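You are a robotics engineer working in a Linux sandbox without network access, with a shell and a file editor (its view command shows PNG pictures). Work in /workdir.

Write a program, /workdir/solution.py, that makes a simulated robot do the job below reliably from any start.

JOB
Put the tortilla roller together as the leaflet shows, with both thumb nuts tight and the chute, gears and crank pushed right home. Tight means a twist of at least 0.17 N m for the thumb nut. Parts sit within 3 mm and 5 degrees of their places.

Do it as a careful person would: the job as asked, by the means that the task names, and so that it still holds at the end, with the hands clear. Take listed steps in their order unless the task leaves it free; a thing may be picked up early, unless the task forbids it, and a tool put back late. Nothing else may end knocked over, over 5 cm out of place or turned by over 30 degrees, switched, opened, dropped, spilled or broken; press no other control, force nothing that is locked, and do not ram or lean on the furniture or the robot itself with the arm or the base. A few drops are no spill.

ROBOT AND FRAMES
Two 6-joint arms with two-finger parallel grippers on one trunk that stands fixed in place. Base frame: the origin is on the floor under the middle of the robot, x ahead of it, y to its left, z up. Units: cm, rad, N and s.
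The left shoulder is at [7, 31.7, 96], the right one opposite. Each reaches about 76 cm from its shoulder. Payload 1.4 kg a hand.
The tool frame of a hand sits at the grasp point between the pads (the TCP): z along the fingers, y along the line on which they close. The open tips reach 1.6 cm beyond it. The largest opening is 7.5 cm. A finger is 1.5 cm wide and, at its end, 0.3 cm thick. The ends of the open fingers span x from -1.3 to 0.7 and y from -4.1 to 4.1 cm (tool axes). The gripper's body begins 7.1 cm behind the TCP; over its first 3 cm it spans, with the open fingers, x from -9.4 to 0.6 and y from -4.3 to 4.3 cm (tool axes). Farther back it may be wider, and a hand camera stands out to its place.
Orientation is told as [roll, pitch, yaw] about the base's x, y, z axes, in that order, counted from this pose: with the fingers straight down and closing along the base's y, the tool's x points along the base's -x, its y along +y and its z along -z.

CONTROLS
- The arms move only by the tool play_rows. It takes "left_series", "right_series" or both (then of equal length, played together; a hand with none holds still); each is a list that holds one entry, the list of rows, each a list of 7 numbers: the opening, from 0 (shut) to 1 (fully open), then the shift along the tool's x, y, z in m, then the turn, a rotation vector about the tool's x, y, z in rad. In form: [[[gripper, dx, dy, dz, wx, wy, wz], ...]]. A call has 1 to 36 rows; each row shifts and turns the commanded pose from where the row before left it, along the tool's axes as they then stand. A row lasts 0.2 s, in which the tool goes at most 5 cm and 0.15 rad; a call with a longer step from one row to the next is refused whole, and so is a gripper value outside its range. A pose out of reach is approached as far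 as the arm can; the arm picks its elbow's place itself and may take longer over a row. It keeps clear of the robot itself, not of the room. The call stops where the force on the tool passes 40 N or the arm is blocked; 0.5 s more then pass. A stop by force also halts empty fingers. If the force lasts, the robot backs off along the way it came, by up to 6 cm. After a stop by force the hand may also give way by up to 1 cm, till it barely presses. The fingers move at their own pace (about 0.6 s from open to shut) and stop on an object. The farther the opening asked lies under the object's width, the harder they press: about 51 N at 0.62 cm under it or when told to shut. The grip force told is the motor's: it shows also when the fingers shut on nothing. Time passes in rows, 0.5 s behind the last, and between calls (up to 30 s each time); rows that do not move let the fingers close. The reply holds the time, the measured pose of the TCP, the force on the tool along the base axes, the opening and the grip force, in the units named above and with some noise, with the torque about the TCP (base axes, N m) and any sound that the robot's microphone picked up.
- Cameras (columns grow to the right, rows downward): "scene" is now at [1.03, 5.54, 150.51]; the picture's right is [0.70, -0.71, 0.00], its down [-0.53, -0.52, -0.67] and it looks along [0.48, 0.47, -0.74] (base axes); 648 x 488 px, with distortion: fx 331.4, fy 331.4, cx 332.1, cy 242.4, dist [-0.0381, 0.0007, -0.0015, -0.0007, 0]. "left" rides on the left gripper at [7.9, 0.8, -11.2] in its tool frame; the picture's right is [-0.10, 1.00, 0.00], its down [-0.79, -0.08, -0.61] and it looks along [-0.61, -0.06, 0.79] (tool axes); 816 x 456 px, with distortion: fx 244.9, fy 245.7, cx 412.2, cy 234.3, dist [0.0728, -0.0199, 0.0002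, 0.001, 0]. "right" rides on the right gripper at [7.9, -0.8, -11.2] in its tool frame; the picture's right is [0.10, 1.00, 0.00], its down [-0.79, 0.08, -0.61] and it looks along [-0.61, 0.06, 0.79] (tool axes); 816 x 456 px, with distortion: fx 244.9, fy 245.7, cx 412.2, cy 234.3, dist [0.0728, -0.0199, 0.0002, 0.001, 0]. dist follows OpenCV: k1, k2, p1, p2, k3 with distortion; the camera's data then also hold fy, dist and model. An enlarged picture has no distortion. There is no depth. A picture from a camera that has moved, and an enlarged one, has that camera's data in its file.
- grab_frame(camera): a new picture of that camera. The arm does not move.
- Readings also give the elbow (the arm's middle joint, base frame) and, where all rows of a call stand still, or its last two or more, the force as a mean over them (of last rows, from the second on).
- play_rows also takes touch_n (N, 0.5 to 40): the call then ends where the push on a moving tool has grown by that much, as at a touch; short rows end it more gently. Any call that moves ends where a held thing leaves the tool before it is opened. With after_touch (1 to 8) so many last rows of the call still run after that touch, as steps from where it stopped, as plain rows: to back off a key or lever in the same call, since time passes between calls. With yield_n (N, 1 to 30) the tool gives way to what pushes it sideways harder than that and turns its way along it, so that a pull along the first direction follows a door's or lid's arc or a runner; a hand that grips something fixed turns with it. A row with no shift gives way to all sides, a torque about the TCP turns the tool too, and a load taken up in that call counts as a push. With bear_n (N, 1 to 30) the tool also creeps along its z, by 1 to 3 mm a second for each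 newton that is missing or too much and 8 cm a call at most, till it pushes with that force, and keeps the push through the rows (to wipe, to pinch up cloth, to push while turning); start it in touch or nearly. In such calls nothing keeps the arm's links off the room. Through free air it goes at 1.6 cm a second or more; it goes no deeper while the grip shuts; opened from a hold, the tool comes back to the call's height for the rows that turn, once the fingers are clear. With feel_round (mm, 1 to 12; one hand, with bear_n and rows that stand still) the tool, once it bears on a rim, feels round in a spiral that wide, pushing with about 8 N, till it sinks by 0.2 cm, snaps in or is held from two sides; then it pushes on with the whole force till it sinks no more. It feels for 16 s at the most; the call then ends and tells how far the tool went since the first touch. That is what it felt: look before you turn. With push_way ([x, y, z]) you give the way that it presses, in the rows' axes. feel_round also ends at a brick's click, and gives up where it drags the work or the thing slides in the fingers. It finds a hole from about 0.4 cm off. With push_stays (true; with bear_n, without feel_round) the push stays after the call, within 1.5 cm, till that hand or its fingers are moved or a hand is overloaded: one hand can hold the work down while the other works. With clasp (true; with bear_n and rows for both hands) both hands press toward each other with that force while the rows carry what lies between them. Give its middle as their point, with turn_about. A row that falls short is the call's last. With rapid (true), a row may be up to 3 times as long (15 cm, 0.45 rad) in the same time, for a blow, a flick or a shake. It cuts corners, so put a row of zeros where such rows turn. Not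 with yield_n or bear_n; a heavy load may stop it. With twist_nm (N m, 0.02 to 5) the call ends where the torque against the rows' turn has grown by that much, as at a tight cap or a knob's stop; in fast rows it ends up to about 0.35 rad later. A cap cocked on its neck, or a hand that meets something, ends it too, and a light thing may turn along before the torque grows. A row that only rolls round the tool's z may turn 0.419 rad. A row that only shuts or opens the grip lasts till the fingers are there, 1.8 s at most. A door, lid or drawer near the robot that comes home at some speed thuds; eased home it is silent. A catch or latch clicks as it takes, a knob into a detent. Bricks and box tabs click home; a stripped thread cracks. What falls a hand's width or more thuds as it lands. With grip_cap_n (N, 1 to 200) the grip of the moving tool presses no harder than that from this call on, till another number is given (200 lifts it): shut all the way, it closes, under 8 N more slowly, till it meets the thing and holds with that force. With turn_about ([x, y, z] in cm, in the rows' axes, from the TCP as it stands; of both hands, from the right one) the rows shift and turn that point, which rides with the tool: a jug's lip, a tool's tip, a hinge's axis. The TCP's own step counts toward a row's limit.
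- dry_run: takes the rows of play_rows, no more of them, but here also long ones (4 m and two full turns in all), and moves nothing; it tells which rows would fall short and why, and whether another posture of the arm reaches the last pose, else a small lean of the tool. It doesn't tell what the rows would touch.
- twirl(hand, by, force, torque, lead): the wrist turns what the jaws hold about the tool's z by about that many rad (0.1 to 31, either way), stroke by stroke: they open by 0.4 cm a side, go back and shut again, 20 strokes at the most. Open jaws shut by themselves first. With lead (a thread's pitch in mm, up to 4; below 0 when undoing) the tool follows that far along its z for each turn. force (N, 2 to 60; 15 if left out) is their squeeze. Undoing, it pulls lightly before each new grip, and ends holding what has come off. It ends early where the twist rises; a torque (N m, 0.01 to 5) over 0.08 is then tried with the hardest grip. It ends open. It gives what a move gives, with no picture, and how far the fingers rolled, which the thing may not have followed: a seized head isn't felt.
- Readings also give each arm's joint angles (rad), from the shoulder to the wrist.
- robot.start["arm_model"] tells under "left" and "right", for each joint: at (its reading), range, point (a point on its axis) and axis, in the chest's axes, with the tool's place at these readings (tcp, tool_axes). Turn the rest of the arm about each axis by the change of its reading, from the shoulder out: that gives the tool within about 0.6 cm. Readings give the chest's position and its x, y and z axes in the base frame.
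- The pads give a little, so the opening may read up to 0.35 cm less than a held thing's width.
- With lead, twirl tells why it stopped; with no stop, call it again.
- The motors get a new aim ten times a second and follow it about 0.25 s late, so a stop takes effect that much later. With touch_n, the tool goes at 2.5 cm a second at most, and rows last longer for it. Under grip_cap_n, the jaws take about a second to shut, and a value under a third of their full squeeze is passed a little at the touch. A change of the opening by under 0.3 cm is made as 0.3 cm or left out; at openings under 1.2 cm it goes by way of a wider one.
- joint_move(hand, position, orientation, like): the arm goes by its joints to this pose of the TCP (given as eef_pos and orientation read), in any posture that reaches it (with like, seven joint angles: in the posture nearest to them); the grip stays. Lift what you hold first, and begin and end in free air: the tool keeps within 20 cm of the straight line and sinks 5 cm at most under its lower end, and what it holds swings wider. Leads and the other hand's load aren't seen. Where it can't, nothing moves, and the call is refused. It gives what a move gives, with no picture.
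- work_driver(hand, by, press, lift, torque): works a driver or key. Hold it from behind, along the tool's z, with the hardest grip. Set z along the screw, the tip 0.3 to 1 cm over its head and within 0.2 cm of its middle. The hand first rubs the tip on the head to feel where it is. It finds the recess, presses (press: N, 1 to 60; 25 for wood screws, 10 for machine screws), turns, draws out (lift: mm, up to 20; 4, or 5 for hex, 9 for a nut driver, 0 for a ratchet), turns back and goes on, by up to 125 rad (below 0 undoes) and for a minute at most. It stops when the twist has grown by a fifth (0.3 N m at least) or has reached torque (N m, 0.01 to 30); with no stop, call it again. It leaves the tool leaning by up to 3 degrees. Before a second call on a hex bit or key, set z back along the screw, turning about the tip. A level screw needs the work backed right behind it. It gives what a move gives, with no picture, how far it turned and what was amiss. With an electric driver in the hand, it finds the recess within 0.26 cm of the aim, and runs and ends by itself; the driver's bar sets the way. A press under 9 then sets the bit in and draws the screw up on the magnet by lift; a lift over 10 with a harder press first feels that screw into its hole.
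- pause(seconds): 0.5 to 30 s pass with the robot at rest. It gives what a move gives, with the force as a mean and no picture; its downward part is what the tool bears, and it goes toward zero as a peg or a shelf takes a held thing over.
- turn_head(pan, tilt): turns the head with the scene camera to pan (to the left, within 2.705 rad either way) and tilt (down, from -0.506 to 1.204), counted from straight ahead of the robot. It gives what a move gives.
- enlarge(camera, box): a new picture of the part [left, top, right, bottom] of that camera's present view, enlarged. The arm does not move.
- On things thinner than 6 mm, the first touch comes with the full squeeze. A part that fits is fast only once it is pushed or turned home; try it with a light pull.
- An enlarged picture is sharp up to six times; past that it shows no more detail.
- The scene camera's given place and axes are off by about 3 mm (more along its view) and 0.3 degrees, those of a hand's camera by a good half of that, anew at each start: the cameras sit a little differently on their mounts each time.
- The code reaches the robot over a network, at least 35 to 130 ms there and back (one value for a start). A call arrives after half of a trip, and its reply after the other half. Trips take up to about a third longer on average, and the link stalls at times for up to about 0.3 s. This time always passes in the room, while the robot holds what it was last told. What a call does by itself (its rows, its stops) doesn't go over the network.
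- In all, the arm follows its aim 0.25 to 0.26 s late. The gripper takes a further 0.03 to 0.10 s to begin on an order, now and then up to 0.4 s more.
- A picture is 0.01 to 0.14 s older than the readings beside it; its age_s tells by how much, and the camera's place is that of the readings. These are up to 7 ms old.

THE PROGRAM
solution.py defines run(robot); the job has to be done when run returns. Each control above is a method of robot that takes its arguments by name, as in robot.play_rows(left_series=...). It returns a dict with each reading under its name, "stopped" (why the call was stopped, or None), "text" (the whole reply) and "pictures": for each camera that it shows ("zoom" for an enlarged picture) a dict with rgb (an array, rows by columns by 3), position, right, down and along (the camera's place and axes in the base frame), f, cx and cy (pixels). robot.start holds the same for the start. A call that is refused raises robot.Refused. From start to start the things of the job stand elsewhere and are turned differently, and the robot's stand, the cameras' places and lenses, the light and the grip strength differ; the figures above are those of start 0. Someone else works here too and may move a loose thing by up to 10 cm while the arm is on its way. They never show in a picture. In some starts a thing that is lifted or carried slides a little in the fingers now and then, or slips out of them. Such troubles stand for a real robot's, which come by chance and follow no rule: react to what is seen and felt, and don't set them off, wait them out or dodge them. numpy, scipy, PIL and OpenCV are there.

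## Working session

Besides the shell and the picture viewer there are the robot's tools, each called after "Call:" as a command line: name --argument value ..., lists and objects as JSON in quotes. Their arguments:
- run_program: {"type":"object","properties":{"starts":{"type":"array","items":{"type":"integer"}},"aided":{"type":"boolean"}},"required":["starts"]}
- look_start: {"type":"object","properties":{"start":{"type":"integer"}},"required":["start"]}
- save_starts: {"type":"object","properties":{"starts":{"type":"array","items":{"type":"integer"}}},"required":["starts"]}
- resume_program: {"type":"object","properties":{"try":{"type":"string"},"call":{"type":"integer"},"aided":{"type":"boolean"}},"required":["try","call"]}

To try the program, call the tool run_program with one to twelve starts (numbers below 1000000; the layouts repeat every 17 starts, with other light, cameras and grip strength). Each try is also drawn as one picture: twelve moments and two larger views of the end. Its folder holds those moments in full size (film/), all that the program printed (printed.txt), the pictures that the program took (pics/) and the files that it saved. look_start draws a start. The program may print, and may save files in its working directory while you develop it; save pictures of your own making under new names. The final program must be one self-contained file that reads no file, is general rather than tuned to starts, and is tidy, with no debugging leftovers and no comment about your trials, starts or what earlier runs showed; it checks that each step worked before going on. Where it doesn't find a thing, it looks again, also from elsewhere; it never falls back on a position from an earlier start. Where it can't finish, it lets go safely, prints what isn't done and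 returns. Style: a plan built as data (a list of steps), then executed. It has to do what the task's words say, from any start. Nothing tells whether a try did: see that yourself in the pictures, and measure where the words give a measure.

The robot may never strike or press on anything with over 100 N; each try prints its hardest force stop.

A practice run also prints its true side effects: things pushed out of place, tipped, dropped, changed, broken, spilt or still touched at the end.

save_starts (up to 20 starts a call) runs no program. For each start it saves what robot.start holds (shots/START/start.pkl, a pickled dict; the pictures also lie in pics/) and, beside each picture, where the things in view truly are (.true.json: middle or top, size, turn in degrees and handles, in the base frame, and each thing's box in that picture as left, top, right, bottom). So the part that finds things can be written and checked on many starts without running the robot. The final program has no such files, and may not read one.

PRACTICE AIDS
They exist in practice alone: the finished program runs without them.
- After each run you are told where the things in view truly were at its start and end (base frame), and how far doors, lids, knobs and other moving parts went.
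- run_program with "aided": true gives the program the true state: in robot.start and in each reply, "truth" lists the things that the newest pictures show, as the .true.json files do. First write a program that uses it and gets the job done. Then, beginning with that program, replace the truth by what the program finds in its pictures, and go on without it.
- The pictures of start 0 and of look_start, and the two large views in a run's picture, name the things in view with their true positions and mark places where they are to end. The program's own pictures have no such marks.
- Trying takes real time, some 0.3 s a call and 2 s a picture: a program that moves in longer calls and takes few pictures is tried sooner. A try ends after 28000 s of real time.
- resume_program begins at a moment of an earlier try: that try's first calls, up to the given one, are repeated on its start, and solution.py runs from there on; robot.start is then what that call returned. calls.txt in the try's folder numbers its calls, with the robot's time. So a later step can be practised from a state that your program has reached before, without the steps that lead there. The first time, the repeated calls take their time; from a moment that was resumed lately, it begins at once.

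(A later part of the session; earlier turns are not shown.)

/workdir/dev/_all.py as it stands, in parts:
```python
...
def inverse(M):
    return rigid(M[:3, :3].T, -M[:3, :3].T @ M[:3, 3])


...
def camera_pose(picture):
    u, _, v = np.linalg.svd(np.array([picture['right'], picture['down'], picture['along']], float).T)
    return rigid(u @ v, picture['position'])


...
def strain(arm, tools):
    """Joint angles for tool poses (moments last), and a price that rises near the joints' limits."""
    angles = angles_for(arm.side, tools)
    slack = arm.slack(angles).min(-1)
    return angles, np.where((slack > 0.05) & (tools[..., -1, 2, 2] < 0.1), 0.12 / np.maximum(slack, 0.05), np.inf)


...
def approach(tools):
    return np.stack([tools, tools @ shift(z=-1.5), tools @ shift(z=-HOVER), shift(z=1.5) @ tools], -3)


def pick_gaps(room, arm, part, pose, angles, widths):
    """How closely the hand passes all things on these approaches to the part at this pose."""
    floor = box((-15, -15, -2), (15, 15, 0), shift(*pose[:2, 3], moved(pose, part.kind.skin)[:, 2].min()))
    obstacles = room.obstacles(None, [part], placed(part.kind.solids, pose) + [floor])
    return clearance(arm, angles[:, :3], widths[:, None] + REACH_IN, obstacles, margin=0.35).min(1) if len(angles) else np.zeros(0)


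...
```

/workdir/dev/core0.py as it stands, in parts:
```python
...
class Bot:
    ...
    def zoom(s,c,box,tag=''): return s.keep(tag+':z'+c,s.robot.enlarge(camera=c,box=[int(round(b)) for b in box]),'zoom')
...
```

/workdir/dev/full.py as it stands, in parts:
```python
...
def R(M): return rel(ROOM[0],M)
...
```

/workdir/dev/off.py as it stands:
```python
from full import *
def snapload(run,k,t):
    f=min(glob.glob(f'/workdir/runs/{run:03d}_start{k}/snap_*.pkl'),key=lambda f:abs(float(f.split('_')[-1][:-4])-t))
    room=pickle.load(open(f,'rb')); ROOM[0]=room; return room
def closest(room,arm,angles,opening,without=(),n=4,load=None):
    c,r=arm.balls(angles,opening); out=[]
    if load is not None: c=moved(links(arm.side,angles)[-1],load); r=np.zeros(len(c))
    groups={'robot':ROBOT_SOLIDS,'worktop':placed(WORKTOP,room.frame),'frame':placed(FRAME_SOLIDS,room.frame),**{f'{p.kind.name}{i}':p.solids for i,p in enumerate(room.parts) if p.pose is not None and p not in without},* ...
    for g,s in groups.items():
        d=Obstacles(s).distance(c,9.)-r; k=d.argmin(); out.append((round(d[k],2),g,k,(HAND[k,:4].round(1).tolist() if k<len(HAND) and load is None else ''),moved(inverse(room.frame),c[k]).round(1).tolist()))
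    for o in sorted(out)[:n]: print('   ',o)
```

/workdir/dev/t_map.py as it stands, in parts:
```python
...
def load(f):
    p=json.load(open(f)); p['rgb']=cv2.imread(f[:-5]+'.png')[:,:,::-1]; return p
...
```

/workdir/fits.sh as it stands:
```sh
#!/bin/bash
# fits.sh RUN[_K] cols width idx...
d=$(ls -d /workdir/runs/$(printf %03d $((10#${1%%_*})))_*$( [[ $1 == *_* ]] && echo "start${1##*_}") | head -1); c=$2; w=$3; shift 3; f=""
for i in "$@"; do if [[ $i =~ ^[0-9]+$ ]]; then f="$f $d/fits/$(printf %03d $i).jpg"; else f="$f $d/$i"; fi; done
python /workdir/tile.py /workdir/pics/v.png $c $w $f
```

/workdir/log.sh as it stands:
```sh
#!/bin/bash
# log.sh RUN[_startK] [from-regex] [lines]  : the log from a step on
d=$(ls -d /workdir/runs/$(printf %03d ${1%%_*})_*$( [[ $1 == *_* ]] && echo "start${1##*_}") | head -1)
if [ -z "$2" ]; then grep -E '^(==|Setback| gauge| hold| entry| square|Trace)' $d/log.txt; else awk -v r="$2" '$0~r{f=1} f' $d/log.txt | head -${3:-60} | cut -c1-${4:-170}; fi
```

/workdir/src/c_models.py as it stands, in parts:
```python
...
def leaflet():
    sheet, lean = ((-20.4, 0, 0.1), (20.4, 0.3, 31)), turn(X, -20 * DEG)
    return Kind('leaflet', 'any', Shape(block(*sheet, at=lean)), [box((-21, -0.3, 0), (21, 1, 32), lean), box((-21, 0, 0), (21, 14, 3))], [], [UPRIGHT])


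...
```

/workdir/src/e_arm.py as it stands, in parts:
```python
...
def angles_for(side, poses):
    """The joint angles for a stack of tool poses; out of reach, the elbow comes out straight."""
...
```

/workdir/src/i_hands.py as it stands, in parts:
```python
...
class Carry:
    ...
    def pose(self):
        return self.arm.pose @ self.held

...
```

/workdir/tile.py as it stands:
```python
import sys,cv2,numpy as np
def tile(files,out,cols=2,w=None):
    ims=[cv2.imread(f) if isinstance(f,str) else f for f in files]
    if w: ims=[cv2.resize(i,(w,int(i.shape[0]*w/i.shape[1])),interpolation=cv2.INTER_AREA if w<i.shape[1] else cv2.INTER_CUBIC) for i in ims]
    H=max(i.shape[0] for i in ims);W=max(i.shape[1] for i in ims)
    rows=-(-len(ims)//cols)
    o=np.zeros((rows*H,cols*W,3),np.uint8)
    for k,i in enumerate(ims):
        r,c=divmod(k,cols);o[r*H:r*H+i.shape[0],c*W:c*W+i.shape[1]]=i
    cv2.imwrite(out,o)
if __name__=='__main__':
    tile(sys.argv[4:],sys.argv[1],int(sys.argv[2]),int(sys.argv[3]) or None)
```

View /workdir/pics/v.png

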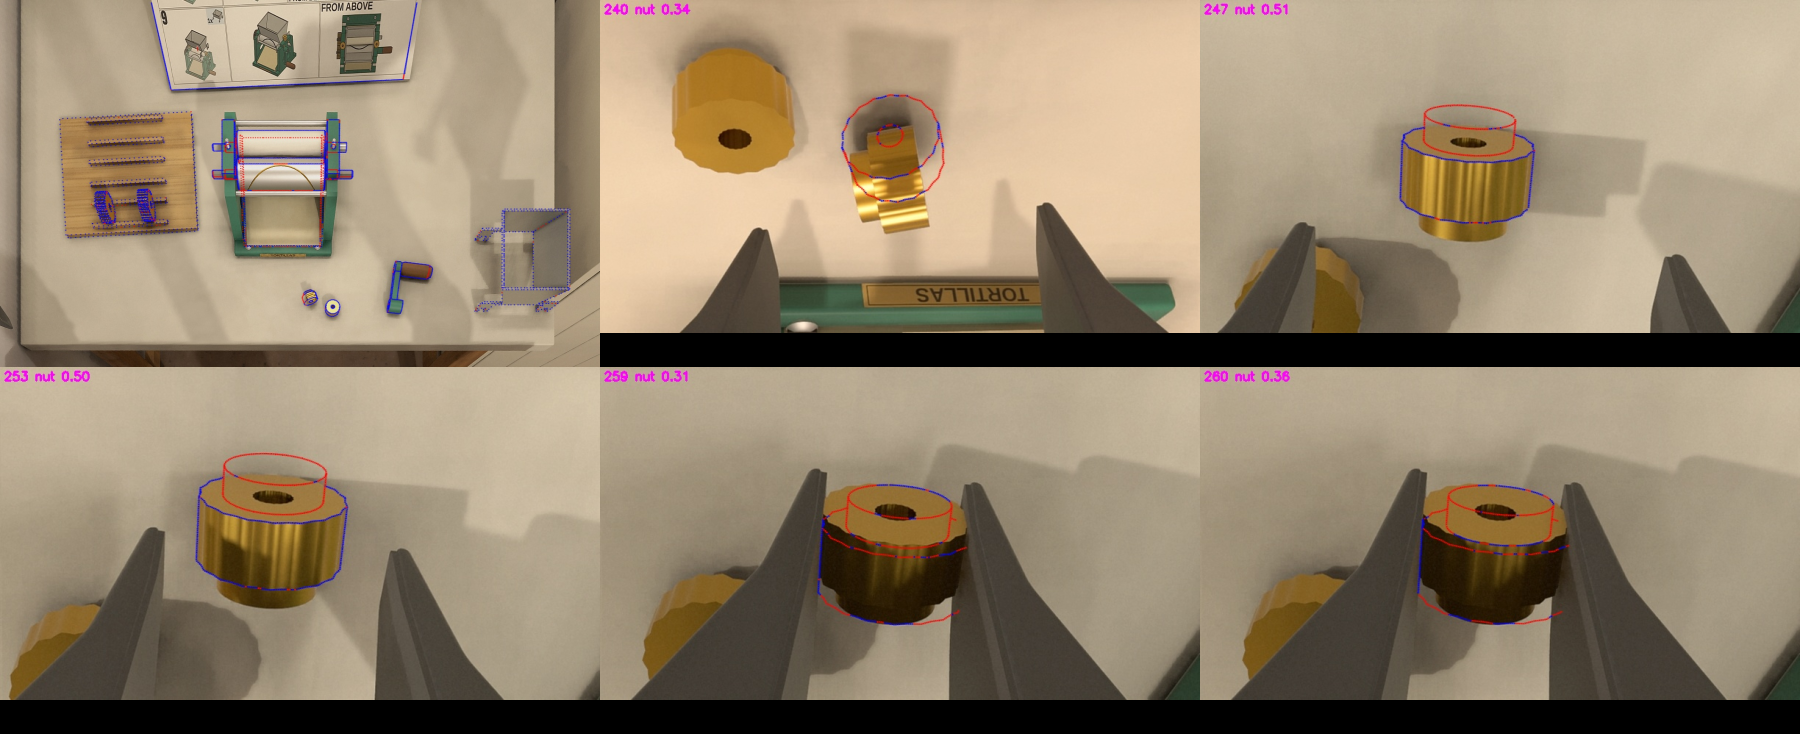

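```bash
cd /workdir; grep -l 'held thing left' runs/*/log.txt runs/*/printed.txt 2>/dev/null | while read f; do echo "$f: $(grep -m2 -h 'call.*held thing left' $f | cut -c1-150)"; done; grep -h -B3 -A1 'held thing left' runs/04*/log.txt | grep -v Setback | grep -E 'entry|hold|grip' | head -20;  grep -c . runs/04*/log.txt | wc -l; grep -h 'NOTE' runs/04[2-5]*/log.txt | sed 's/NOTE [0-9]*//' | sort | uniq -c | sort -rn | head -12 | cut -c1-220
```

```text
runs/030_start4/log.txt:    call275 left {} p=[41.05, 6.11, 83.73] f=[-0.9, 0.0, -0.2] tq=[0.0, 0.01, -0.02] o=0.0 g=38.9 stopped in row 5 (left hand): the held thing left the
runs/038_start4/log.txt:    call697 left {} p=[54.66, 20.03, 88.32] f=[-1.6, 0.4, -0.2] tq=[0.02, -0.01, -0.03] o=0.0 g=41.0 stopped in row 2 (left hand): the held thing left 
runs/042_start13/log.txt:    call260 right {} p=[37.1, 6.5, 77.85] f=[0.4, 0.7, -0.7] tq=[0.0, -0.02, -0.02] o=0.0 g=39.0 stopped in row 5 (right hand): the held thing left the
runs/042_start3/log.txt:    call363 right {'rapid': True, 'twist_nm': 0.294} p=[52.84, -7.84, 87.77] f=[0.4, 1.0, 1.4] tq=[0.06, 0.08, -0.03] o=0.0 g=37.4 stopped in row 21 (r
runs/042_start9/log.txt:    call73 right {} p=[47.76, -11.79, 79.54] f=[1.1, 0.8, -0.1] tq=[-0.04, 0.0, -0.04] o=0.0 g=45.3 stopped in row 5 (right hand): the held thing left 
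   call186 left {} p=[49.34, 35.03, 87.77] f=[-0.2, 0.5, -2.7] tq=[-0.06, -0.04, -0.05] o=0.0 g=46.3 stopped in row 5 (left hand): the held thing left
runs/045_start0/log.txt:    call52 left {} p=[50.16, 27.77, 80.57] f=[1.3, -0.5, -0.2] tq=[0.01, 0.01, 0.02] o=0.0 g=38.9 stopped in row 6 (left hand): the held thing left the
runs/045_start11/log.txt:    call279 left {'rapid': True, 'twist_nm': 0.294} p=[54.55, 14.24, 88.96] f=[-0.1, -0.8, 1.4] tq=[-0.04, -0.03, -0.01] o=0.0 g=40.1 stopped in row 22
runs/045_start3/log.txt:    call334 right {'rapid': True, 'twist_nm': 0.294} p=[52.3, -8.65, 87.25] f=[-1.2, -0.2, 0.1] tq=[0.01, 0.06, 0.06] o=0.0 g=41.4 stopped in row 16 (r
runs/045_start6/log.txt:    call256 left {} p=[44.59, 2.38, 90.07] f=[-1.0, 0.9, -1.2] tq=[-0.03, -0.01, 0.0] o=0.0 g=38.9 stopped in row 8 (left hand): the held thing left th
runs/017_start1/printed.txt:    call95 left {'twist_nm': 1.0} p=[52.19, 16.39, 87.61] f=[-0.1, -0.4, 1.7] tq=[0.04, 0.0, -0.02] o=0.0 g=44.3 stopped in row 16 (left hand): the hel
   call103 left {'twist_nm': 1.4} p=[52.06, 16.03, 87.66] f=[0.6, 0.1, -0.2] tq=[0.01, 0.06, -0.05] o=0.0 g=44.2 stopped in row 13 (left hand): the he
runs/030_start4/printed.txt: 
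runs/042_start9/printed.txt: 
runs/045_start0/printed.txt: 
runs/045_start6/printed.txt: 
 hold bar right cost=2.1 w=1.8 p=[ -8.8 -17.6   2.6] z=[-0.26  0.43 -0.86] y=[-0.86 -0.51  0.01]
  grip 1.71
  grip 0.27
 entry final=False cost=0.7 p=[21.1 -9.5  3.2] z=[-0.31 -0.17 -0.94] y=[-0.5   0.86  0.01]
  grip 3.89
 entry final=True cost=2.2 p=[-0.1 -2.5 12. ] z=[-0.01  0.37 -0.93] y=[-0.    0.93  0.37]
  grip 0.25
 entry final=False cost=0.7 p=[13.5 -4.5  4.4] z=[-0.    0.34 -0.94] y=[-1.   -0.01 -0.  ]
  grip 2.25
 entry final=True cost=0.0 p=[-7.9 -0.5 14.9] z=[ 0.08  0.49 -0.87] y=[-0.99  0.17  0.01]
21
      2     ['left hand out of reach, approached as far as the arm can: row 3 (row 3: joint 4 at its end (1 is at the shoulder); short by 1.2 cm and 0.035 rad)']
      2     ['left hand out of reach, approached as far as the arm can: row 2 (row 2: joint 4 at its end (1 is at the shoulder); short by 1.2 cm and 0.035 rad)']
      1     ['left hand out of reach, approached as far as the arm can: row 7 (row 7: joint 6 at its end (1 is at the shoulder); short by 0.5 cm and 0.017 rad)']
      1     ['left hand out of reach, approached as far as the arm can: row 5 (row 5: joint 4 at its end (1 is at the shoulder); short by 1.2 cm and 0.035 rad)']
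      1     ['left hand out of reach, approached as far as the arm can: row 4 (row 4: joint 4 at its end (1 is at the shoulder); short by 3.5 cm and 0.122 rad)']
      1     ['left hand out of reach, approached as far as the arm can: row 3 (row 3: joint 4 at its end (1 is at the shoulder); short by 3.6 cm and 0.122 rad)']
      1     ['left hand out of reach, approached as far as the arm can: row 3 (row 3: joint 4 at its end (1 is at the shoulder); short by 3.5 cm and 0.122 rad)']
      1     ['left hand out of reach, approached as far as the arm can: row 3 (row 3: joint 4 at its end (1 is at the shoulder); short by 2.5 cm and 0.087 rad)']
      1     ['left hand out of reach, approached as far as the arm can: row 3 (row 3: joint 4 at its end (1 is at the shoulder); short by 2.4 cm and 0.07 rad)']
      1     ['left hand out of reach, approached as far as the arm can: row 2 (row 2: joint 4 at its end (1 is at the shoulder); short by 1.3 cm and 0.035 rad)']
      1     ['heard: thud, thud, thud']
      1     ['heard: thud, thud']
```

```bash
cd /workdir; ./log.sh 45_9 'tighten the right thumb nut .call 317' 150 200 | grep -v 'frame m=' | awk 'NR<45' ; ./log.sh 45_13 'lay the plain' 30 200
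```

```text
== tighten the right thumb nut (call 317, t=547, real 684)
   fit#238 nut m=0.78 w=0.76 n=450 d=[ 0.02 -0.09  0.03] [0.  0.1 2.7] 0.1s
   fit#239 nut m=0.73 w=0.71 n=449 d=[ 0.01 -0.13  0.04] [ 0.1 -0.1  0.8] 0.0s
   fit#240 nut m=0.78 w=0.75 n=449 d=[ 0.02 -0.11  0.04] [-0.   0.2 -3.3] 0.0s
   call325 right {'rapid': True, 'twist_nm': 0.294} p=[54.85, -0.6, 88.14] f=[-6.9, -2.5, -5.9] tq=[0.16, 0.09, -0.01] o=2.28 g=59.9 stopped in row 3 (right hand): the torque grew by the amount asked;
  grip 2.28
   fit#242 nut m=0.78 w=0.74 n=456 d=[ 0.09 -0.08  0.08] [-0.  -0.1 -5. ] 0.1s
   fit#243 nut m=0.77 w=0.74 n=387 d=[ 0.09 -0.05  0.08] [ 0.  -0.  -1.3] 0.1s
   fit#244 nut m=0.77 w=0.75 n=423 d=[ 0.1  -0.04  0.08] [ 0.  -0.1  2.3] 0.0s
   call349 right {'rapid': True, 'twist_nm': 0.294} p=[54.93, -0.25, 88.65] f=[-4.2, -2.7, -0.5] tq=[0.24, -0.18, -0.01] o=2.24 g=60.1 stopped in row 5 (right hand): the torque grew by the amount aske
  grip 2.24
   fit#246 nut m=0.15 w=0.06 n=326 d=[-0.11 -0.04 -0.39] [-0.8 -2.5  0.4] 0.1s
   fit#247 nut m=0.15 w=0.07 n=362 d=[-0.13 -0.04 -0.39] [-0.9 -2.7 -1.2] 0.1s
   fit#248 nut m=0.14 w=0.06 n=281 d=[-0.   -0.03 -0.39] [-1.  -3.1  2.3] 0.0s
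   fit#250 nut m=0.90 w=0.87 n=109 d=[ 0.01 -0.02 -0.03] [0. 0. 0.] 0.1s
   fit#251 nut m=0.89 w=0.86 n=108 d=[ 0.05 -0.02  0.47] [0.  0.1 0. ] 0.0s
   fit#252 nut m=0.90 w=0.87 n=109 d=[ 0.02 -0.02  0.06] [0. 0. 0.] 0.0s
   fit#253 nut m=0.90 w=0.87 n=108 d=[-0.01 -0.02 -0.36] [0. 0. 0.] 0.0s
   fit#254 nut m=0.90 w=0.87 n=108 d=[-0.04 -0.02 -0.77] [ 0. -0.  0.] 0.0s
   fit#255 nut m=0.49 w=0.37 n=109 d=[-0.02 -0.02 -0.1 ] [-0. -0.  0.] 0.0s
 gauge right stud 0.51
Setback at "tighten the right thumb nut": the nut is not made out on its stud.
== tighten the right thumb nut AFTER SETBACK (call 367, t=622, real 775)
   fit#258 nut m=0.75 w=0.73 n=452 d=[ 0.01 -0.11 -0.06] [-0.1  0.3  2.3] 0.1s
   fit#259 nut m=0.75 w=0.73 n=449 d=[ 0.   -0.12 -0.06] [-0.   0.2 -0. ] 0.1s
   fit#260 nut m=0.75 w=0.73 n=453 d=[ 0.01 -0.11 -0.06] [-0.1  0.3 -4.2] 0.0s
   fit#262 nut m=0.09 w=0.00 n=244 d=[0.02 0.02 0.52] [-0.   0.8 -0.2] 0.1s
   fit#263 nut m=0.08 w=0.00 n=289 d=[-0.01 -0.02  0.08] [ 0.1  0.2 -2.9] 0.0s
   fit#264 nut m=0.09 w=0.00 n=218 d=[0.02 0.03 0.52] [ 0.   0.8 -0.1] 0.0s
   fit#266 nut m=0.90 w=0.87 n=108 d=[ 0.02 -0.01  0.09] [0. 0. 0.] 0.0s
   fit#267 nut m=0.90 w=0.87 n=108 d=[ 0.05 -0.01  0.4 ] [0.  0.1 0. ] 0.0s
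   fit#268 nut m=0.90 w=0.87 n=108 d=[ 0.02 -0.01 -0.01] [0. 0. 0.] 0.0s
   fit#269 nut m=0.90 w=0.87 n=108 d=[-0.02 -0.01 -0.42] [0. 0. 0.] 0.0s
   fit#270 nut m=0.90 w=0.87 n=108 d=[-0.05 -0.01 -0.83] [ 0. -0.  0.] 0.0s
   fit#271 nut m=0.48 w=0.42 n=108 d=[-0.02 -0.03 -0.18] [ 0. -0. -0.] 0.0s
 gauge right stud 0.40
Setback at "tighten the right thumb nut": the nut is not made out on its stud.
== end (call 393, t=675, real 852)
{'turn_head': 2, 'n_turn_head': 1, 'grab_frame': 3, 'n_grab_frame': 2, 'play_rows': 569, 'n_play_rows': 245, 'enlarge': 151, 'n_enlarge': 147} cpu 88
== lay the plain roller in the rear slots (call 87, t=147, real 214)
 hold plain roller left cost=12.6 w=4.2 p=[-17.4  15.5   3.1] z=[ 0.02  0.52 -0.86] y=[-0.03 -0.86 -0.52]
   fit#75 plain m=0.77 w=0.59 n=463 d=[ 0.3  -0.52  0.03] [-0.1 -0.7 -0.3] 0.1s
   ends 0.11
   ends 0.36
 hold plain roller left cost=13.2 w=4.2 p=[-16.9  15.8   3.1] z=[ 0.04  0.52 -0.85] y=[-0.02 -0.85 -0.52]
   fit#76 plain m=0.75 w=0.56 n=482 d=[ 0.12  0.07 -0.09] [0.1 0.2 0. ] 0.0s
  grip 0.0
  let go [-18.08  15.77   3.53] [ 2.5 -1.5 -9.7]
   fit#77 frame m=0.77 w=0.75 n=712 d=[-0.  0.  0.] [0. 0. 0.] 0.1s
   ends 0.06
   ends 0.45
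   ends 0.07
   ends 0.63
 hold NONE
Setback at "lay the plain roller in the rear slots": no hand can take the plain roller.
== lay the plain roller in the rear slots AFTER SETBACK (call 106, t=188, real 272)
   fit#78 frame m=0.77 w=0.76 n=715 d=[ 0.   -0.01  0.  ] [ 0. -0.  0.] 0.1s
   ends 0.05
   ends 0.47
   ends 0.05
   ends 0.62
 hold NONE
Setback at "lay the plain roller in the rear slots": no hand can take the plain roller.
== end (call 115, t=207, real 302)
{'turn_head': 1, 'n_turn_head': 1, 'grab_frame': 4, 'n_grab_frame': 2, 'play_rows': 126, 'n_play_rows': 56, 'enlarge': 56, 'n_enlarge': 58} cpu 65
```

```bash
cd /workdir; ./fits.sh 45_9 3 600 238 242 245 246 258 262; cp pics/v.png pics/v1.png; ./fits.sh 45_13 2 900 75 76 $(cd runs/045_start13; ls map*.jpg | head -2); python tile.py pics/v.png 1 1800 pics/v1.png pics/v.png; ./log.sh 45_9 'tighten the right thumb nut .call 317' 150 200 | grep 'frame m='; sed -n 310,370p runs/045_start9/calls.txt | tr '\n' ';'
```

```text
   fit#237 frame m=0.78 w=0.74 n=380 d=[-0.36  0.23  0.11] [0.7 0.8 0.2] 0.1s
   fit#241 frame m=0.77 w=0.76 n=463 d=[-0.09  0.12  0.1 ] [0.6 0.7 0.2] 0.2s
   fit#245 frame m=0.08 w=0.05 n=455 d=[ 0.23  0.04 -0.24] [-0.  -0.6  0.2] 0.2s
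   fit#249 frame m=0.80 w=0.78 n=512 d=[0.01 0.   0.  ] [0. 0. 0.] 0.1s
   fit#256 frame m=0.81 w=0.78 n=507 d=[-0.    0.   -0.01] [-0.  0. -0.] 0.1s
   fit#257 frame m=0.79 w=0.77 n=425 d=[-0.01  0.13  0.23] [0.6 0.6 0.1] 0.1s
   fit#261 frame m=0.06 w=0.05 n=440 d=[ 0.18 -0.04  0.12] [-0.1 -0.8  0.2] 0.2s
   fit#265 frame m=0.80 w=0.78 n=501 d=[-0.   -0.    0.01] [-0. -0. -0.] 0.1s
310 533.8 s enlarge;311 536.1 s play_rows;312 536.2 s enlarge;313 538.5 s play_rows;314 540.2 s play_rows;315 542.2 s play_rows;316 547.1 s play_rows;317 547.2 s enlarge;318 552.5 s play_rows;319 552.7 s enlarge;320 553.0 s enlarge;321 555.0 s play_rows;322 558.8 s play_rows;323 561.6 s play_rows;324 562.7 s play_rows;325 564.2 s play_rows;326 565.9 s play_rows;327 566.9 s play_rows;328 568.1 s play_rows;329 569.0 s play_rows;330 569.8 s play_rows;331 570.6 s play_rows;332 571.5 s play_rows;333 572.3 s play_rows;334 573.1 s play_rows;335 574.0 s play_rows;336 575.0 s play_rows;337 575.9 s play_rows;338 578.2 s play_rows;339 579.0 s play_rows;340 579.9 s play_rows;341 583.1 s play_rows;342 586.0 s play_rows;343 587.6 s play_rows;344 591.2 s play_rows;345 594.1 s play_rows;346 594.2 s enlarge;347 594.6 s enlarge;348 595.7 s play_rows;349 597.2 s play_rows;350 598.8 s play_rows;351 600.1 s play_rows;352 600.9 s play_rows;353 601.7 s play_rows;354 602.6 s play_rows;355 603.6 s play_rows;356 604.4 s play_rows;357 605.3 s play_rows;358 606.2 s play_rows;359 607.1 s play_rows;360 607.9 s play_rows;361 610.0 s play_rows;362 613.4 s play_rows;363 616.2 s play_rows;364 616.4 s enlarge;365 616.7 s enlarge;366 621.9 s play_rows;367 622.1 s enlarge;368 624.1 s play_rows;369 624.2 s enlarge;370 624.6 s enlarge;
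```

View /workdir/pics/v.png

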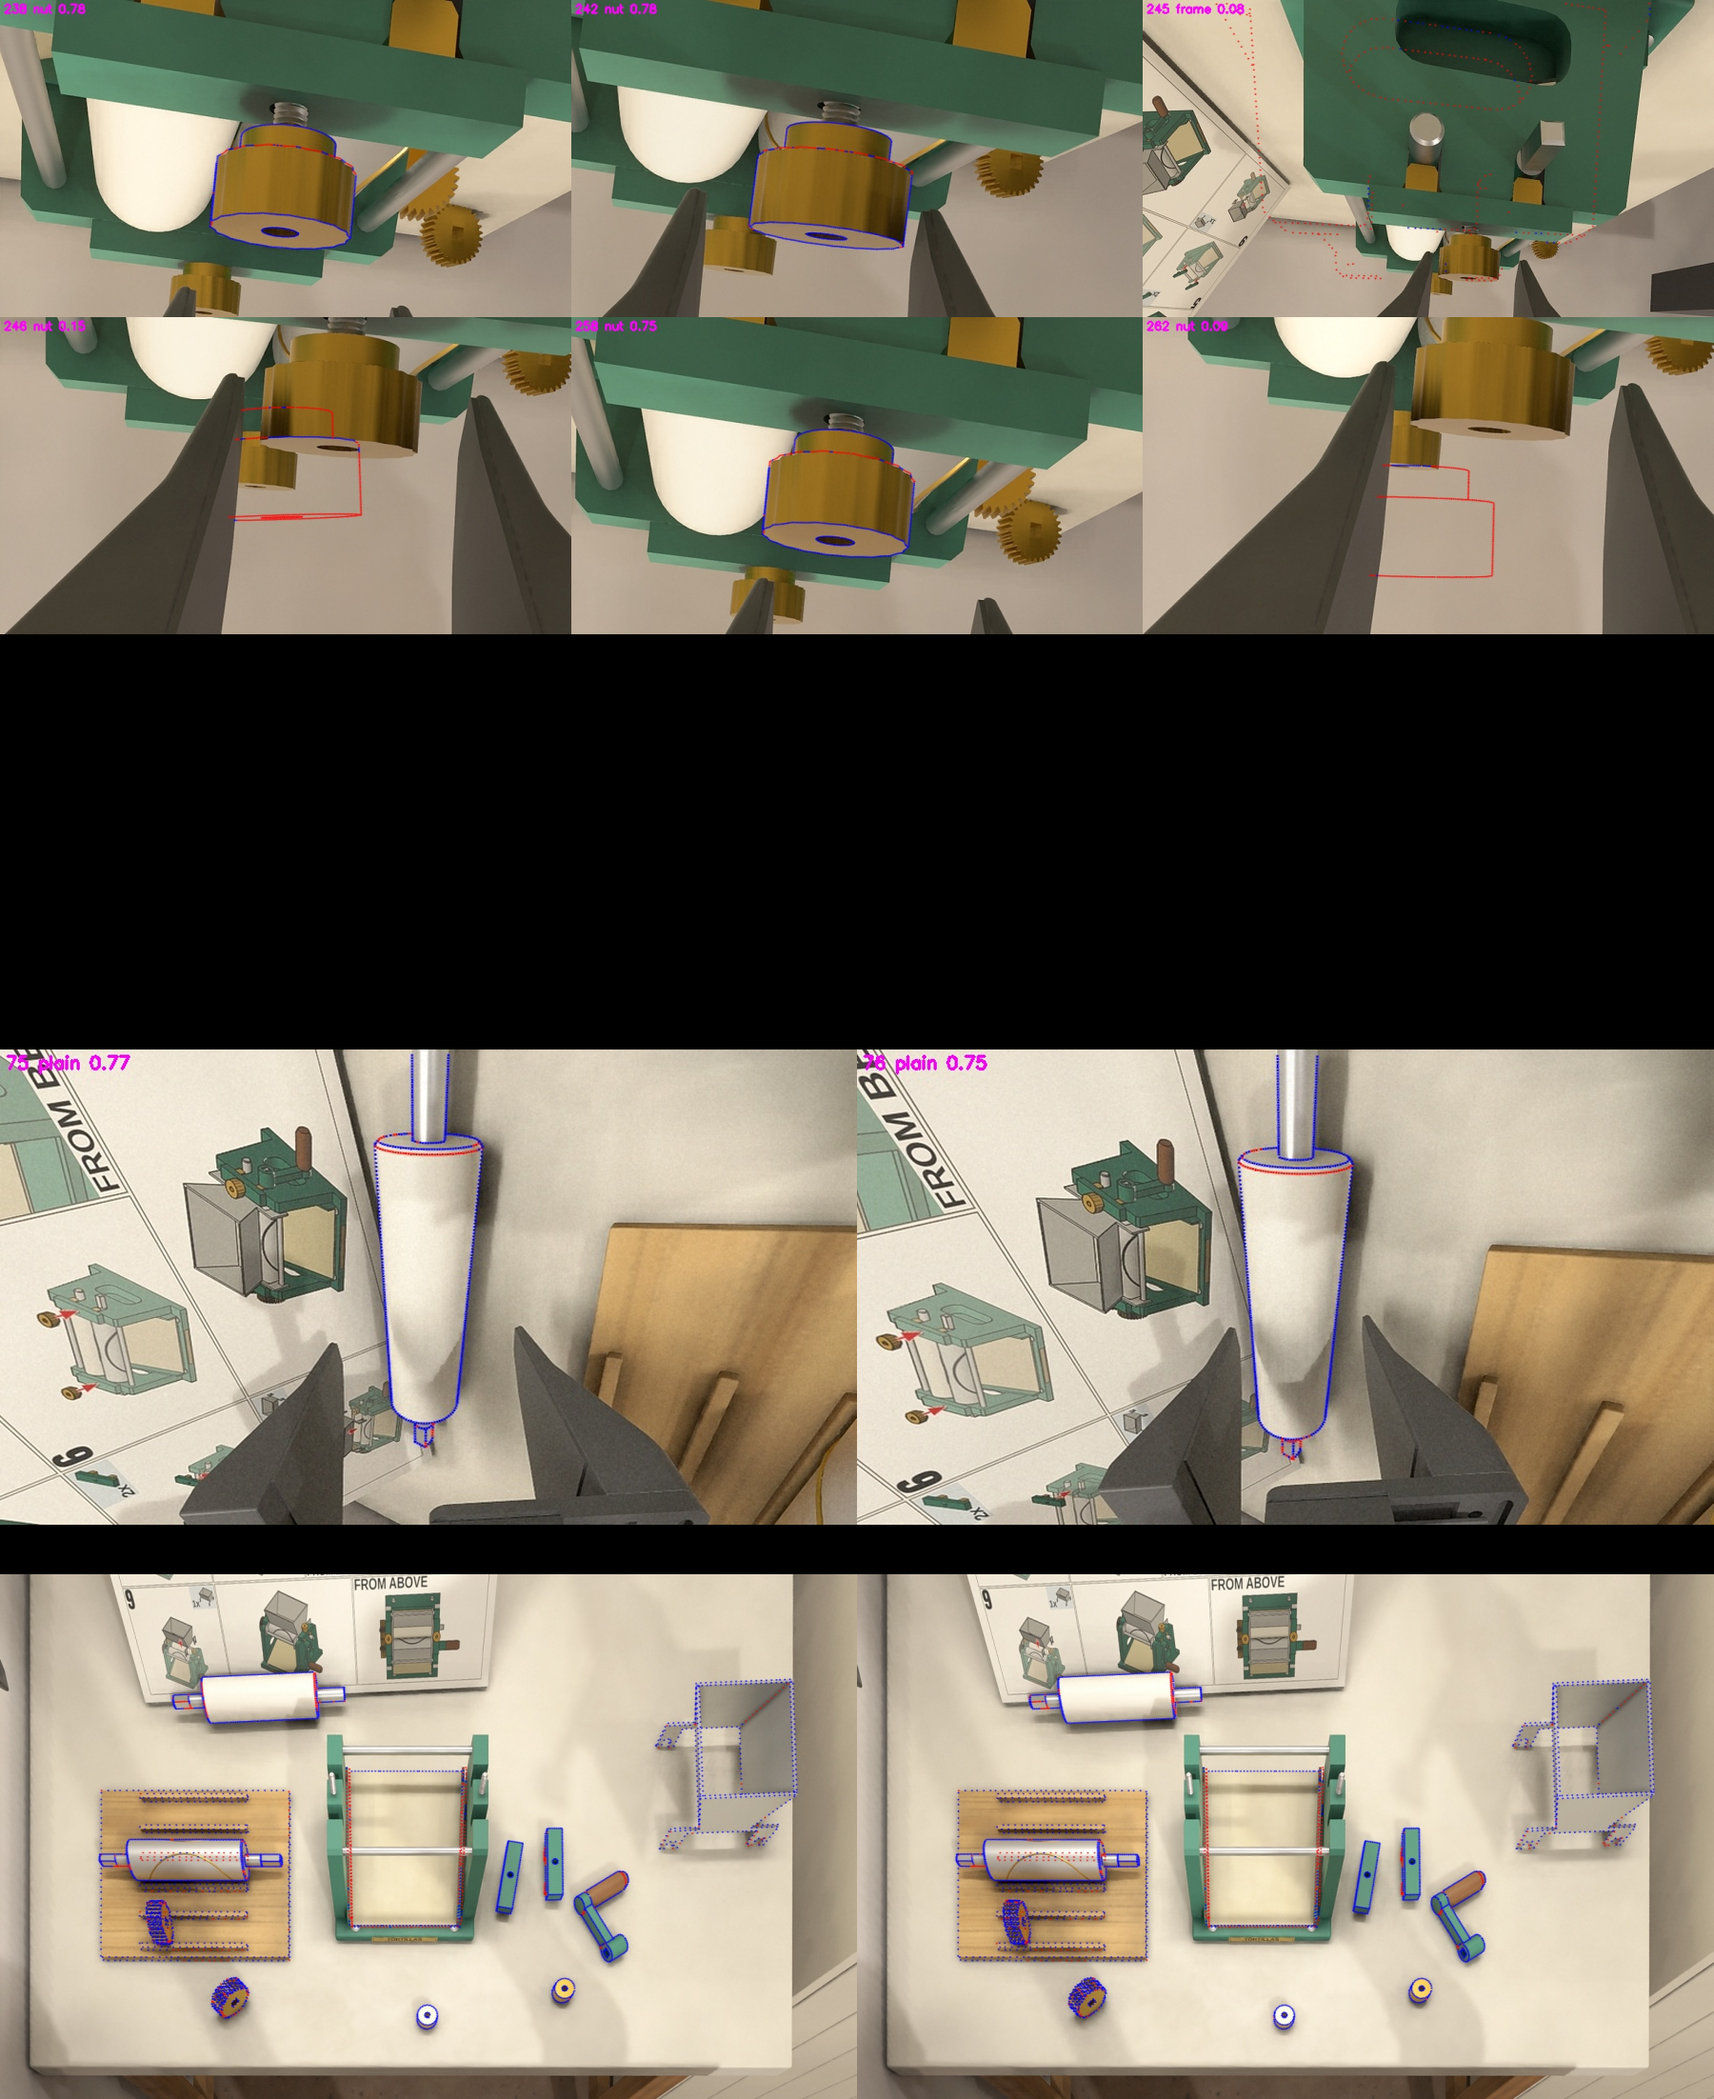

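```bash
cd /workdir/dev; cat > t.py <<'E'
from off import *
import json
d='/workdir/runs/045_start9'
calls=open(d+'/calls.txt').read().split('\n')
fs=sorted(glob.glob(d+'/pics/*zoom.json'))
en=[i+1 for i,c in enumerate(calls) if 'enlarge' in c]
print(len(fs),len(en))
room=snapload(45,9,547); arm=room.arms[1]
for f,c in list(zip(fs[::-1],en[::-1]))[::-1]:
    if 318<c<393:
        p=json.load(open(f)); M=camera_pose(p)@inverse(arm.mount); print(c,f[-13:],M[:3,3].round(2),angles_for(-1,M).round(3),p['age_s'])
print(list(room.link.readings))
E
python t.py; sed -n 178,292p ../src/e_arm.py
```

```text
147 147
319 359_zoom.json [54.01 -0.12 90.71] [ 0.397  1.233  0.278  1.333 -0.795 -1.177] 0.04
320 360_zoom.json [54.01 -0.12 90.69] [ 0.397  1.24   0.264  1.34  -0.795 -1.177] 0.035
346 388_zoom.json [54.9 -0.1 88.9] [ 0.393  1.132  0.559  1.111 -0.788 -1.162] 0.047
347 389_zoom.json [54.88 -0.11 88.88] [ 0.393  1.131  0.561  1.11  -0.788 -1.162] 0.049
364 406_zoom.json [53.48 -0.92 86.96] [ 0.391  1.309  0.258  1.361 -0.781 -1.174] 0.047
365 407_zoom.json [53.79 -0.8  87.44] [ 0.391  1.301  0.258  1.349 -0.782 -1.174] 0.023
367 409_zoom.json [ 11.04   2.25 138.1 ] [ 1.95   0.628  0.24   2.943  1.2   -0.767] 0.034
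369 412_zoom.json [ 11.03   2.25 138.1 ] [ 1.95   0.628  0.24   2.943  1.2   -0.767] 0.051
370 413_zoom.json [ 11.03   2.25 138.1 ] [ 1.95   0.628  0.24   2.943  1.2   -0.767] 0.023
371 414_zoom.json [ 11.04   2.25 138.1 ] [ 1.95   0.628  0.24   2.943  1.2   -0.767] 0.03
372 415_zoom.json [ 11.04   2.25 138.1 ] [ 1.95   0.628  0.24   2.943  1.2   -0.767] 0.026
373 416_zoom.json [ 11.04   2.25 138.1 ] [ 1.95   0.628  0.24   2.943  1.2   -0.767] 0.032
374 417_zoom.json [ 11.03   2.25 138.1 ] [ 1.95   0.628  0.24   2.943  1.2   -0.767] 0.029
375 418_zoom.json [ 11.03   2.25 138.1 ] [ 1.95   0.628  0.24   2.943  1.2   -0.767] 0.035
378 421_zoom.json [53.88 -0.18 90.21] [ 0.397  1.183  0.396  1.271 -0.795 -1.183] 0.026
379 422_zoom.json [53.89 -0.17 90.26] [ 0.397  1.183  0.396  1.271 -0.795 -1.183] 0.032
390 434_zoom.json [53.43 -0.79 86.72] [ 0.39   1.295  0.3    1.339 -0.796 -1.193] 0.043
391 435_zoom.json [53.82 -0.65 87.42] [ 0.39   1.282  0.302  1.324 -0.795 -1.194] 0.029
['stopped', 'text', 'time', 'left_eef_pos', 'left_orientation', 'left_wrist_force', 'left_wrist_torque', 'left_opening', 'left_gripper_force', 'left_joint angles', 'left_elbow', 'right_eef_pos', 'right_orientation', 'right_wrist_force', 'right_wrist_torque', 'right_opening', 'right_gripper_force', 'right_joint angles', 'right_elbow', 'chest position', 'chest axes', 'head pan, tilt', 'arm_model', 'taken', "left joints allow a turn about the tool's z of", "right joints allow a turn about the tool's z of", '5.17 times; it has an f, cx and cy of its own', '5.23 times; it has an f, cx and cy of its own', '3.80 times; it has an f, cx and cy of its own', '4.86 times; it has an f, cx and cy of its own', '5.38 times; it has an f, cx and cy of its own', '3.40 times; it has an f, cx and cy of its own', '4.96 times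; it has an f, cx and cy of its own', '2.74 times; it has an f, cx and cy of its own', '3.02 times; it has an f, cx and cy of its own', '1.81 times; it has an f, cx and cy of its own', '1.80 times; it has an f, cx and cy of its own', '1.68 times; it has an f, cx and cy of its own', '2.73 times; it has an f, cx and cy of its own', '3.13 times; it has an f, cx and cy of its own', '1.83 times; it has an f, cx and cy of its own', '2.55 times; it has an f, cx and cy of its own', '1.76 times; it has an f, cx and cy of its own', '2.60 times; it has an f, cx and cy of its own', '2.82 times; it has an f, cx and cy of its own', '2.94 times; it has an f, cx and cy of its own', 'left_mean force', 'right_mean force', '2.89 times; it has an f, cx and cy of its own', '1.03 times; it has an f, cx and cy of its own', '3.81 times; it has an f, cx and cy of its own', '0.98 times; it has an f, cx and cy of its own', '1.62 times; it has an f, cx and cy of its own', '1.59 times; it has an f, cx and cy of its own', '1.48 times; it has an f, cx and cy of its own', '1.46 times; it has an f, cx and cy of its own', '1.25 times; it has an f, cx and cy of its own', '2.04 times; it has an f, cx and cy of its own', '2.08 times; it has an f, cx and cy of its own', '1.90 times; it has an f, cx and cy of its own', '5.84 times; it has an f, cx and cy of its own', '1.91 times; it has an f, cx and cy of its own', '5.81 times; it has an f, cx and cy of its own', '1.79 times; it has an f, cx and cy of its own', '1.54 times; it has an f, cx and cy of its own', '5.86 times; it has an f, cx and cy of its own', '4.58 times; it has an f, cx and cy of its own', '1.32 times; it has an f, cx and cy of its own', 'stopped in row 18 (left hand)', '1.41 times; it has an f, cx and cy of its own', '1.13 times; it has an f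, cx and cy of its own', '1.44 times; it has an f, cx and cy of its own', '1.38 times; it has an f, cx and cy of its own', '1.29 times; it has an f, cx and cy of its own', '1.33 times; it has an f, cx and cy of its own', '1.27 times; it has an f, cx and cy of its own', '3.29 times; it has an f, cx and cy of its own', '2.79 times; it has an f, cx and cy of its own', '2.87 times; it has an f, cx and cy of its own', '2.81 times; it has an f, cx and cy of its own', '1.65 times; it has an f, cx and cy of its own', '1.66 times; it has an f, cx and cy of its own', '1.61 times; it has an f, cx and cy of its own', '1.55 times; it has an f, cx and cy of its own', '1.47 times; it has an f, cx and cy of its own', '3.00 times; it has an f, cx and cy of its own', '3.17 times; it has an f, cx and cy of its own', '3.15 times; it has an f, cx and cy of its own', '1.69 times; it has an f, cx and cy of its own', '3.07 times; it has an f, cx and cy of its own', '4.34 times; it has an f, cx and cy of its own', '4.68 times; it has an f, cx and cy of its own', '4.80 times; it has an f, cx and cy of its own', '1.72 times; it has an f, cx and cy of its own', '1.57 times; it has an f, cx and cy of its own', '4.38 times; it has an f, cx and cy of its own', 'stopped in row 4 (left hand)', '1.43 times; it has an f, cx and cy of its own', '4.23 times; it has an f, cx and cy of its own', '1.42 times; it has an f, cx and cy of its own', '4.09 times; it has an f, cx and cy of its own', '4.84 times; it has an f, cx and cy of its own', '5.45 times; it has an f, cx and cy of its own', '5.77 times; it has an f, cx and cy of its own', '1.96 times; it has an f, cx and cy of its own', '1.89 times; it has an f, cx and cy of its own', '1.97 times; it has an f, cx and cy of its own', '1.88 times; it has an f, cx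 and cy of its own']
    def doubt(self, pivot):
        rates = self.camera_rates(self.errors, pivot)
        return np.linalg.cholesky(rates @ self.spread @ rates.T)

    def learn(self, pose, spread, pivot):
        """Takes in a measured pose of the tool, whose own errors are twists about the pivot."""
        errors = self.errors
        for _ in range(3):
            rates = self.camera_rates(errors, pivot)
            M = pose @ inverse(self.true_pose(self.reading, errors))
            miss = np.concatenate([moved(M, pivot) - pivot, turn_of(M)]) + rates @ (errors - self.errors)
            gain = self.spread @ rates.T @ np.linalg.inv(rates @ self.spread @ rates.T + spread)
            errors = self.errors + gain @ miss
        self.errors, self.spread = errors, self.spread - gain @ rates @ self.spread
        self.spread = (self.spread + self.spread.T) / 2

    def forget(self, travel):
        keep = np.ones(len(self.SIZES))
        keep[self.PLAY] = np.exp(-travel / 0.3 - travel.max() / 1.5)
        keep[self.WOBBLE] = 0.7 * np.exp(-travel.max() / 0.1)
        self.errors = self.errors * keep
        self.spread = self.spread * np.outer(keep, keep) + np.diag((1 - keep ** 2) * self.SIZES ** 2)

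    # ---- moving

    def play(self, poses, openings=None, **options):
        """Plays one row for each of these true poses, leading each joint by as much as it trails.
        Returns why it stopped early, if it did."""
        openings = [self.asked] * len(poses) if openings is None else openings
        angles = angles_for(self.side, np.array([self.pose, *poses]))
        self.forget(np.abs(np.diff(angles, axis=0)).sum(0))
        targets, rows, first_ways = [self.reading], [], self.ways
        for pose, step in zip(poses, np.diff(angles, axis=0)):
            self.ways = np.sign(step) + (self.ways - np.sign(step)) * np.exp(-np.abs(step) / 0.005)
            if abs(step[0]) > 0.0008:
                self.lag = -self.BACKLASH * np.sign(step[0])
            aim = angles_for(self.side, self.reading_for(pose))
            targets.append(links(self.side, aim + self.TRAIL * (self.ways - first_ways))[-1])
        for start, end, opening in zip(targets, targets[1:], openings):
            step = inverse(start) @ end
            count = int(max(norm(step[:3, 3]) / 4.9, norm(turn_of(step)) / 0.147) / (3 if options.get('rapid') else 1)) + 1
            for k in range(count):
                part = inverse(between(start, end, k / count)) @ between(start, end, (k + 1) / count)
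                rows.append([float(np.clip(opening / WIDEST, 0, 1)), *map(float, part[:3, 3] / 100), *map(float, turn_of(part))])
        for first in range(0, len(rows), 36):
            self.asked = rows[first:first + 36][-1][0] * WIDEST
            stopped = self.link.call('play_rows', **{self.name + '_series': [rows[first:first + 36]]}, **options)['stopped']
            if stopped:
                return stopped
        overshoot = angles_for(self.side, self.reading)[0] - aim[0]
        if overshoot * self.lag > 0:
            self.lag = np.clip(self.lag - overshoot / 2, -self.BACKLASH, self.BACKLASH)
        return None

    def line(self, start, end, pace):
        twist = gap(start, end)
        count = int(np.ceil(max(norm(twist[:3]) / pace, norm(twist[3:]) / min(pace / 15, 0.12), 0.1)))
        return [between(start, end, share) for share in eased(count + 2 * (count > 2))]

    def glide(self, target, pace=1.0, **options):
        """Goes straight to the target, by `pace` cm a row."""
        return self.play(self.line(self.pose, target, pace), **options)

    def home_in(self, target, within=0.15, tries=2, **options):
        """Goes to the target and makes up for what the joints' friction holds back. Returns why it was stopped, if it was."""
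        for _ in range(tries):
            miss = gap(self.pose, target)
            if norm(miss[:3]) < within and norm(miss[3:]) < within / 6:
                break
            if stopped := self.glide(target, **options):
                return stopped
        return None

    def follow(self, corners_, pace=3.5):
        """Goes through these joint angles."""
        fine = np.concatenate([np.linspace(a, b, 40) for a, b in zip(corners_, corners_[1:])])
        tools = links(self.side, fine)[-1]
        shifts = np.linalg.norm(np.diff(tools[:, :3, 3], axis=0), axis=1) / pace
        turns = np.linalg.norm(np.diff(tools[:, :3, :3], axis=0), axis=(1, 2)) / np.sqrt(2) / 0.13
        marks = np.append(0, np.cumsum(np.maximum(shifts, turns) + 1e-9))
        steps = eased(int(marks[-1]) + 3) * marks[-1]
        return self.play(links(self.side, np.stack([np.interp(steps, marks, column) for column in fine.T], 1))[-1])

    def bear(self, way, force, rows=6, **options):
        """Creeps along the way till the tool pushes with this force."""
        step = np.diff(angles_for(self.side, np.array([self.pose, shift(*way) @ self.pose])), axis=0)[0]
        self.forget(np.abs(step))
        self.ways, self.lag = np.tanh(step / 0.005), -self.BACKLASH * np.tanh(step[0] / 0.005)
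        return self.link.call('play_rows', **{self.name + '_series': [[[self.asked / WIDEST] + [0.0] * 6] * rows]}, bear_n=force,
                              push_way=[float(v) for v in way @ self.pose[:3, :3]], **options)['stopped']

    def grip(self, opening, **options):
        self.asked = float(np.clip(opening, 0, WIDEST))
        rows = [[self.asked / WIDEST] + [0.0] * 6] * 2
        self.link.call('play_rows', **{self.name + '_series': [rows]}, **options)


class Head:
    """The scene camera, turned toward the work."""

    def __init__(self, link):
        self.link, self.correction = link, np.eye(4)
        self.lens = View(link.robot.start['pictures']['scene'])

    def face(self, point):
        way = point - self.lens.pose[:3, 3]
        self.link.call('turn_head', pan=float(np.arctan2(way[1], way[0])), tilt=float(min(np.arctan2(-way[2], norm(way[:2])), 1.2)))
        self.lens, self.correction = View(self.link.call('grab_frame', camera='scene')['pictures']['scene']), np.eye(4)

    def correct(self, motion):
        self.correction, self.lens.pose = motion @ self.correction, motion @ self.lens.pose

    def look(self, points, least=0.17):
        picture = self.link.call('enlarge', camera='scene', box=zoom_box(self.lens, points, least))['pictures']['zoom']
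        return View(picture, self.correction @ camera_pose(picture))
```

```bash
cd /workdir/dev; cat > t.py <<'E'
from off import *
for t in (147,207):
    room=snapload(45,13,t); part=[p for p in room.parts if p.kind is PLAIN][0]; print(R(part.pose),R(room.leaflet.pose),part.pose[:3,3])
    kind=PLAIN
    for arm in room.hands:
        tools=(part.pose@kind.alike)[:,None]@kind.grips
        ang,c=strain(arm,approach(tools)); ok=np.isfinite(c)
        if not ok.any(): print(arm.name,'none'); continue
        g=np.full(c.shape,-9.); g[ok]=pick_gaps(room,arm,part,part.pose,ang[ok],np.broadcast_to(kind.widths,c.shape)[ok])
        for w in (4.0,1.2):
            gg=np.where(kind.widths==w,g,-9); i,j=np.unravel_index(gg.argmax(),g.shape); T=inverse(room.frame)@tools[i,j]
            print(arm.name,w,(ok&(kind.widths==w)).sum(),gg.max().round(2),T[:3,3].round(1),T[:3,2].round(2),T[:3,1].round(2),c[i,j].round(1))
            if gg.max()>-9:
                for k in range(3): closest(room,arm,ang[i,j,k],w+REACH_IN,n=1)
E
python t.py
```

```text
[-17.59  16.1    2.1 ] [-2.5  1.  -8.6] [-11.1   19.91   0.42] [-0.9  1.4  5.2] [70.08  15.089 76.095]
left 4.0 214 -0.13 [-17.7  15.5   2.9] [ 0.25  0.57 -0.78] [-0.13 -0.78 -0.61] 0.3
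    (np.float64(0.17), 'worktop', np.int64(1), [-0.5, 0.2, 1.4, 0.1], [-18.1, 14.3, 0.0])
    (np.float64(0.77), 'plain roller4', np.int64(0), [-0.5, -0.2, 1.4, 0.1], [-17.8, 17.8, 4.5])
    (np.float64(2.24), 'plain roller4', np.int64(0), [-0.5, -0.2, 1.4, 0.1], [-18.4, 16.3, 6.5])
left 1.2 186 -0.16 [-25.5  16.7   2.6] [ 0.45  0.73 -0.51] [-0.09 -0.53 -0.84] 0.2
    (np.float64(-0.16), 'leaflet0', np.int64(0), [-0.5, -0.2, 1.4, 0.1], [-25.1, 18.7, 2.9])
    (np.float64(0.64), 'plain roller4', np.int64(2), [0.5, -0.2, 1.4, 0.1], [-25.0, 17.2, 3.8])
    (np.float64(2.11), 'plain roller4', np.int64(2), [0.5, -0.2, 1.4, 0.1], [-26.1, 15.3, 5.1])
right 4.0 0 -9.0 [-18.2  16.2   2.2] [ 0.74 -0.14 -0.65] [ 0.15  0.99 -0.04] inf
right 1.2 27 -2.73 [-9.9 14.3  2.4] [-0.23  0.84 -0.5 ] [0.09 0.53 0.84] 1.1
    (np.float64(-2.38), 'frame', np.int64(98), [-0.6, -3.2, -8.3, 1.6], [-7.7, 5.8, 3.7])
    (np.float64(-2.08), 'frame', np.int64(98), [-0.6, -3.2, -8.3, 1.6], [-7.4, 4.5, 4.4])
    (np.float64(-1.75), 'frame', np.int64(107), [2.0, 0.0, -12.6, 1.6], [-8.1, 0.2, 11.1])Traceback (most recent call last):
  File "/workdir/dev/t.py", line 3, in <module>
    room=snapload(45,13,t); part=[p for p in room.parts if p.kind is PLAIN][0]; print(R(part.pose),R(room.leaflet.pose),part.pose[:3,3])
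                                                                                                   ~^^^^^^^^^^^^^^^^^^^
  File "/workdir/dev/full.py", line 29, in R
    def R(M): return rel(ROOM[0],M)
                     ~~~^^^^^^^^^^^
  File "/workdir/dev/run.py", line 33, in rel
    A=inverse(room.frame)@M; return f'{A[:3,3].round(2)} {(turn_of(A)/DEG).round(1)}'
      ~~~~~~~~~~~~~~~~~~~^~
ValueError: matmul: Input operand 1 does not have enough dimensions (has 0, gufunc core with signature (n?,k),(k,m?)->(n?,m?) requires 1)
```

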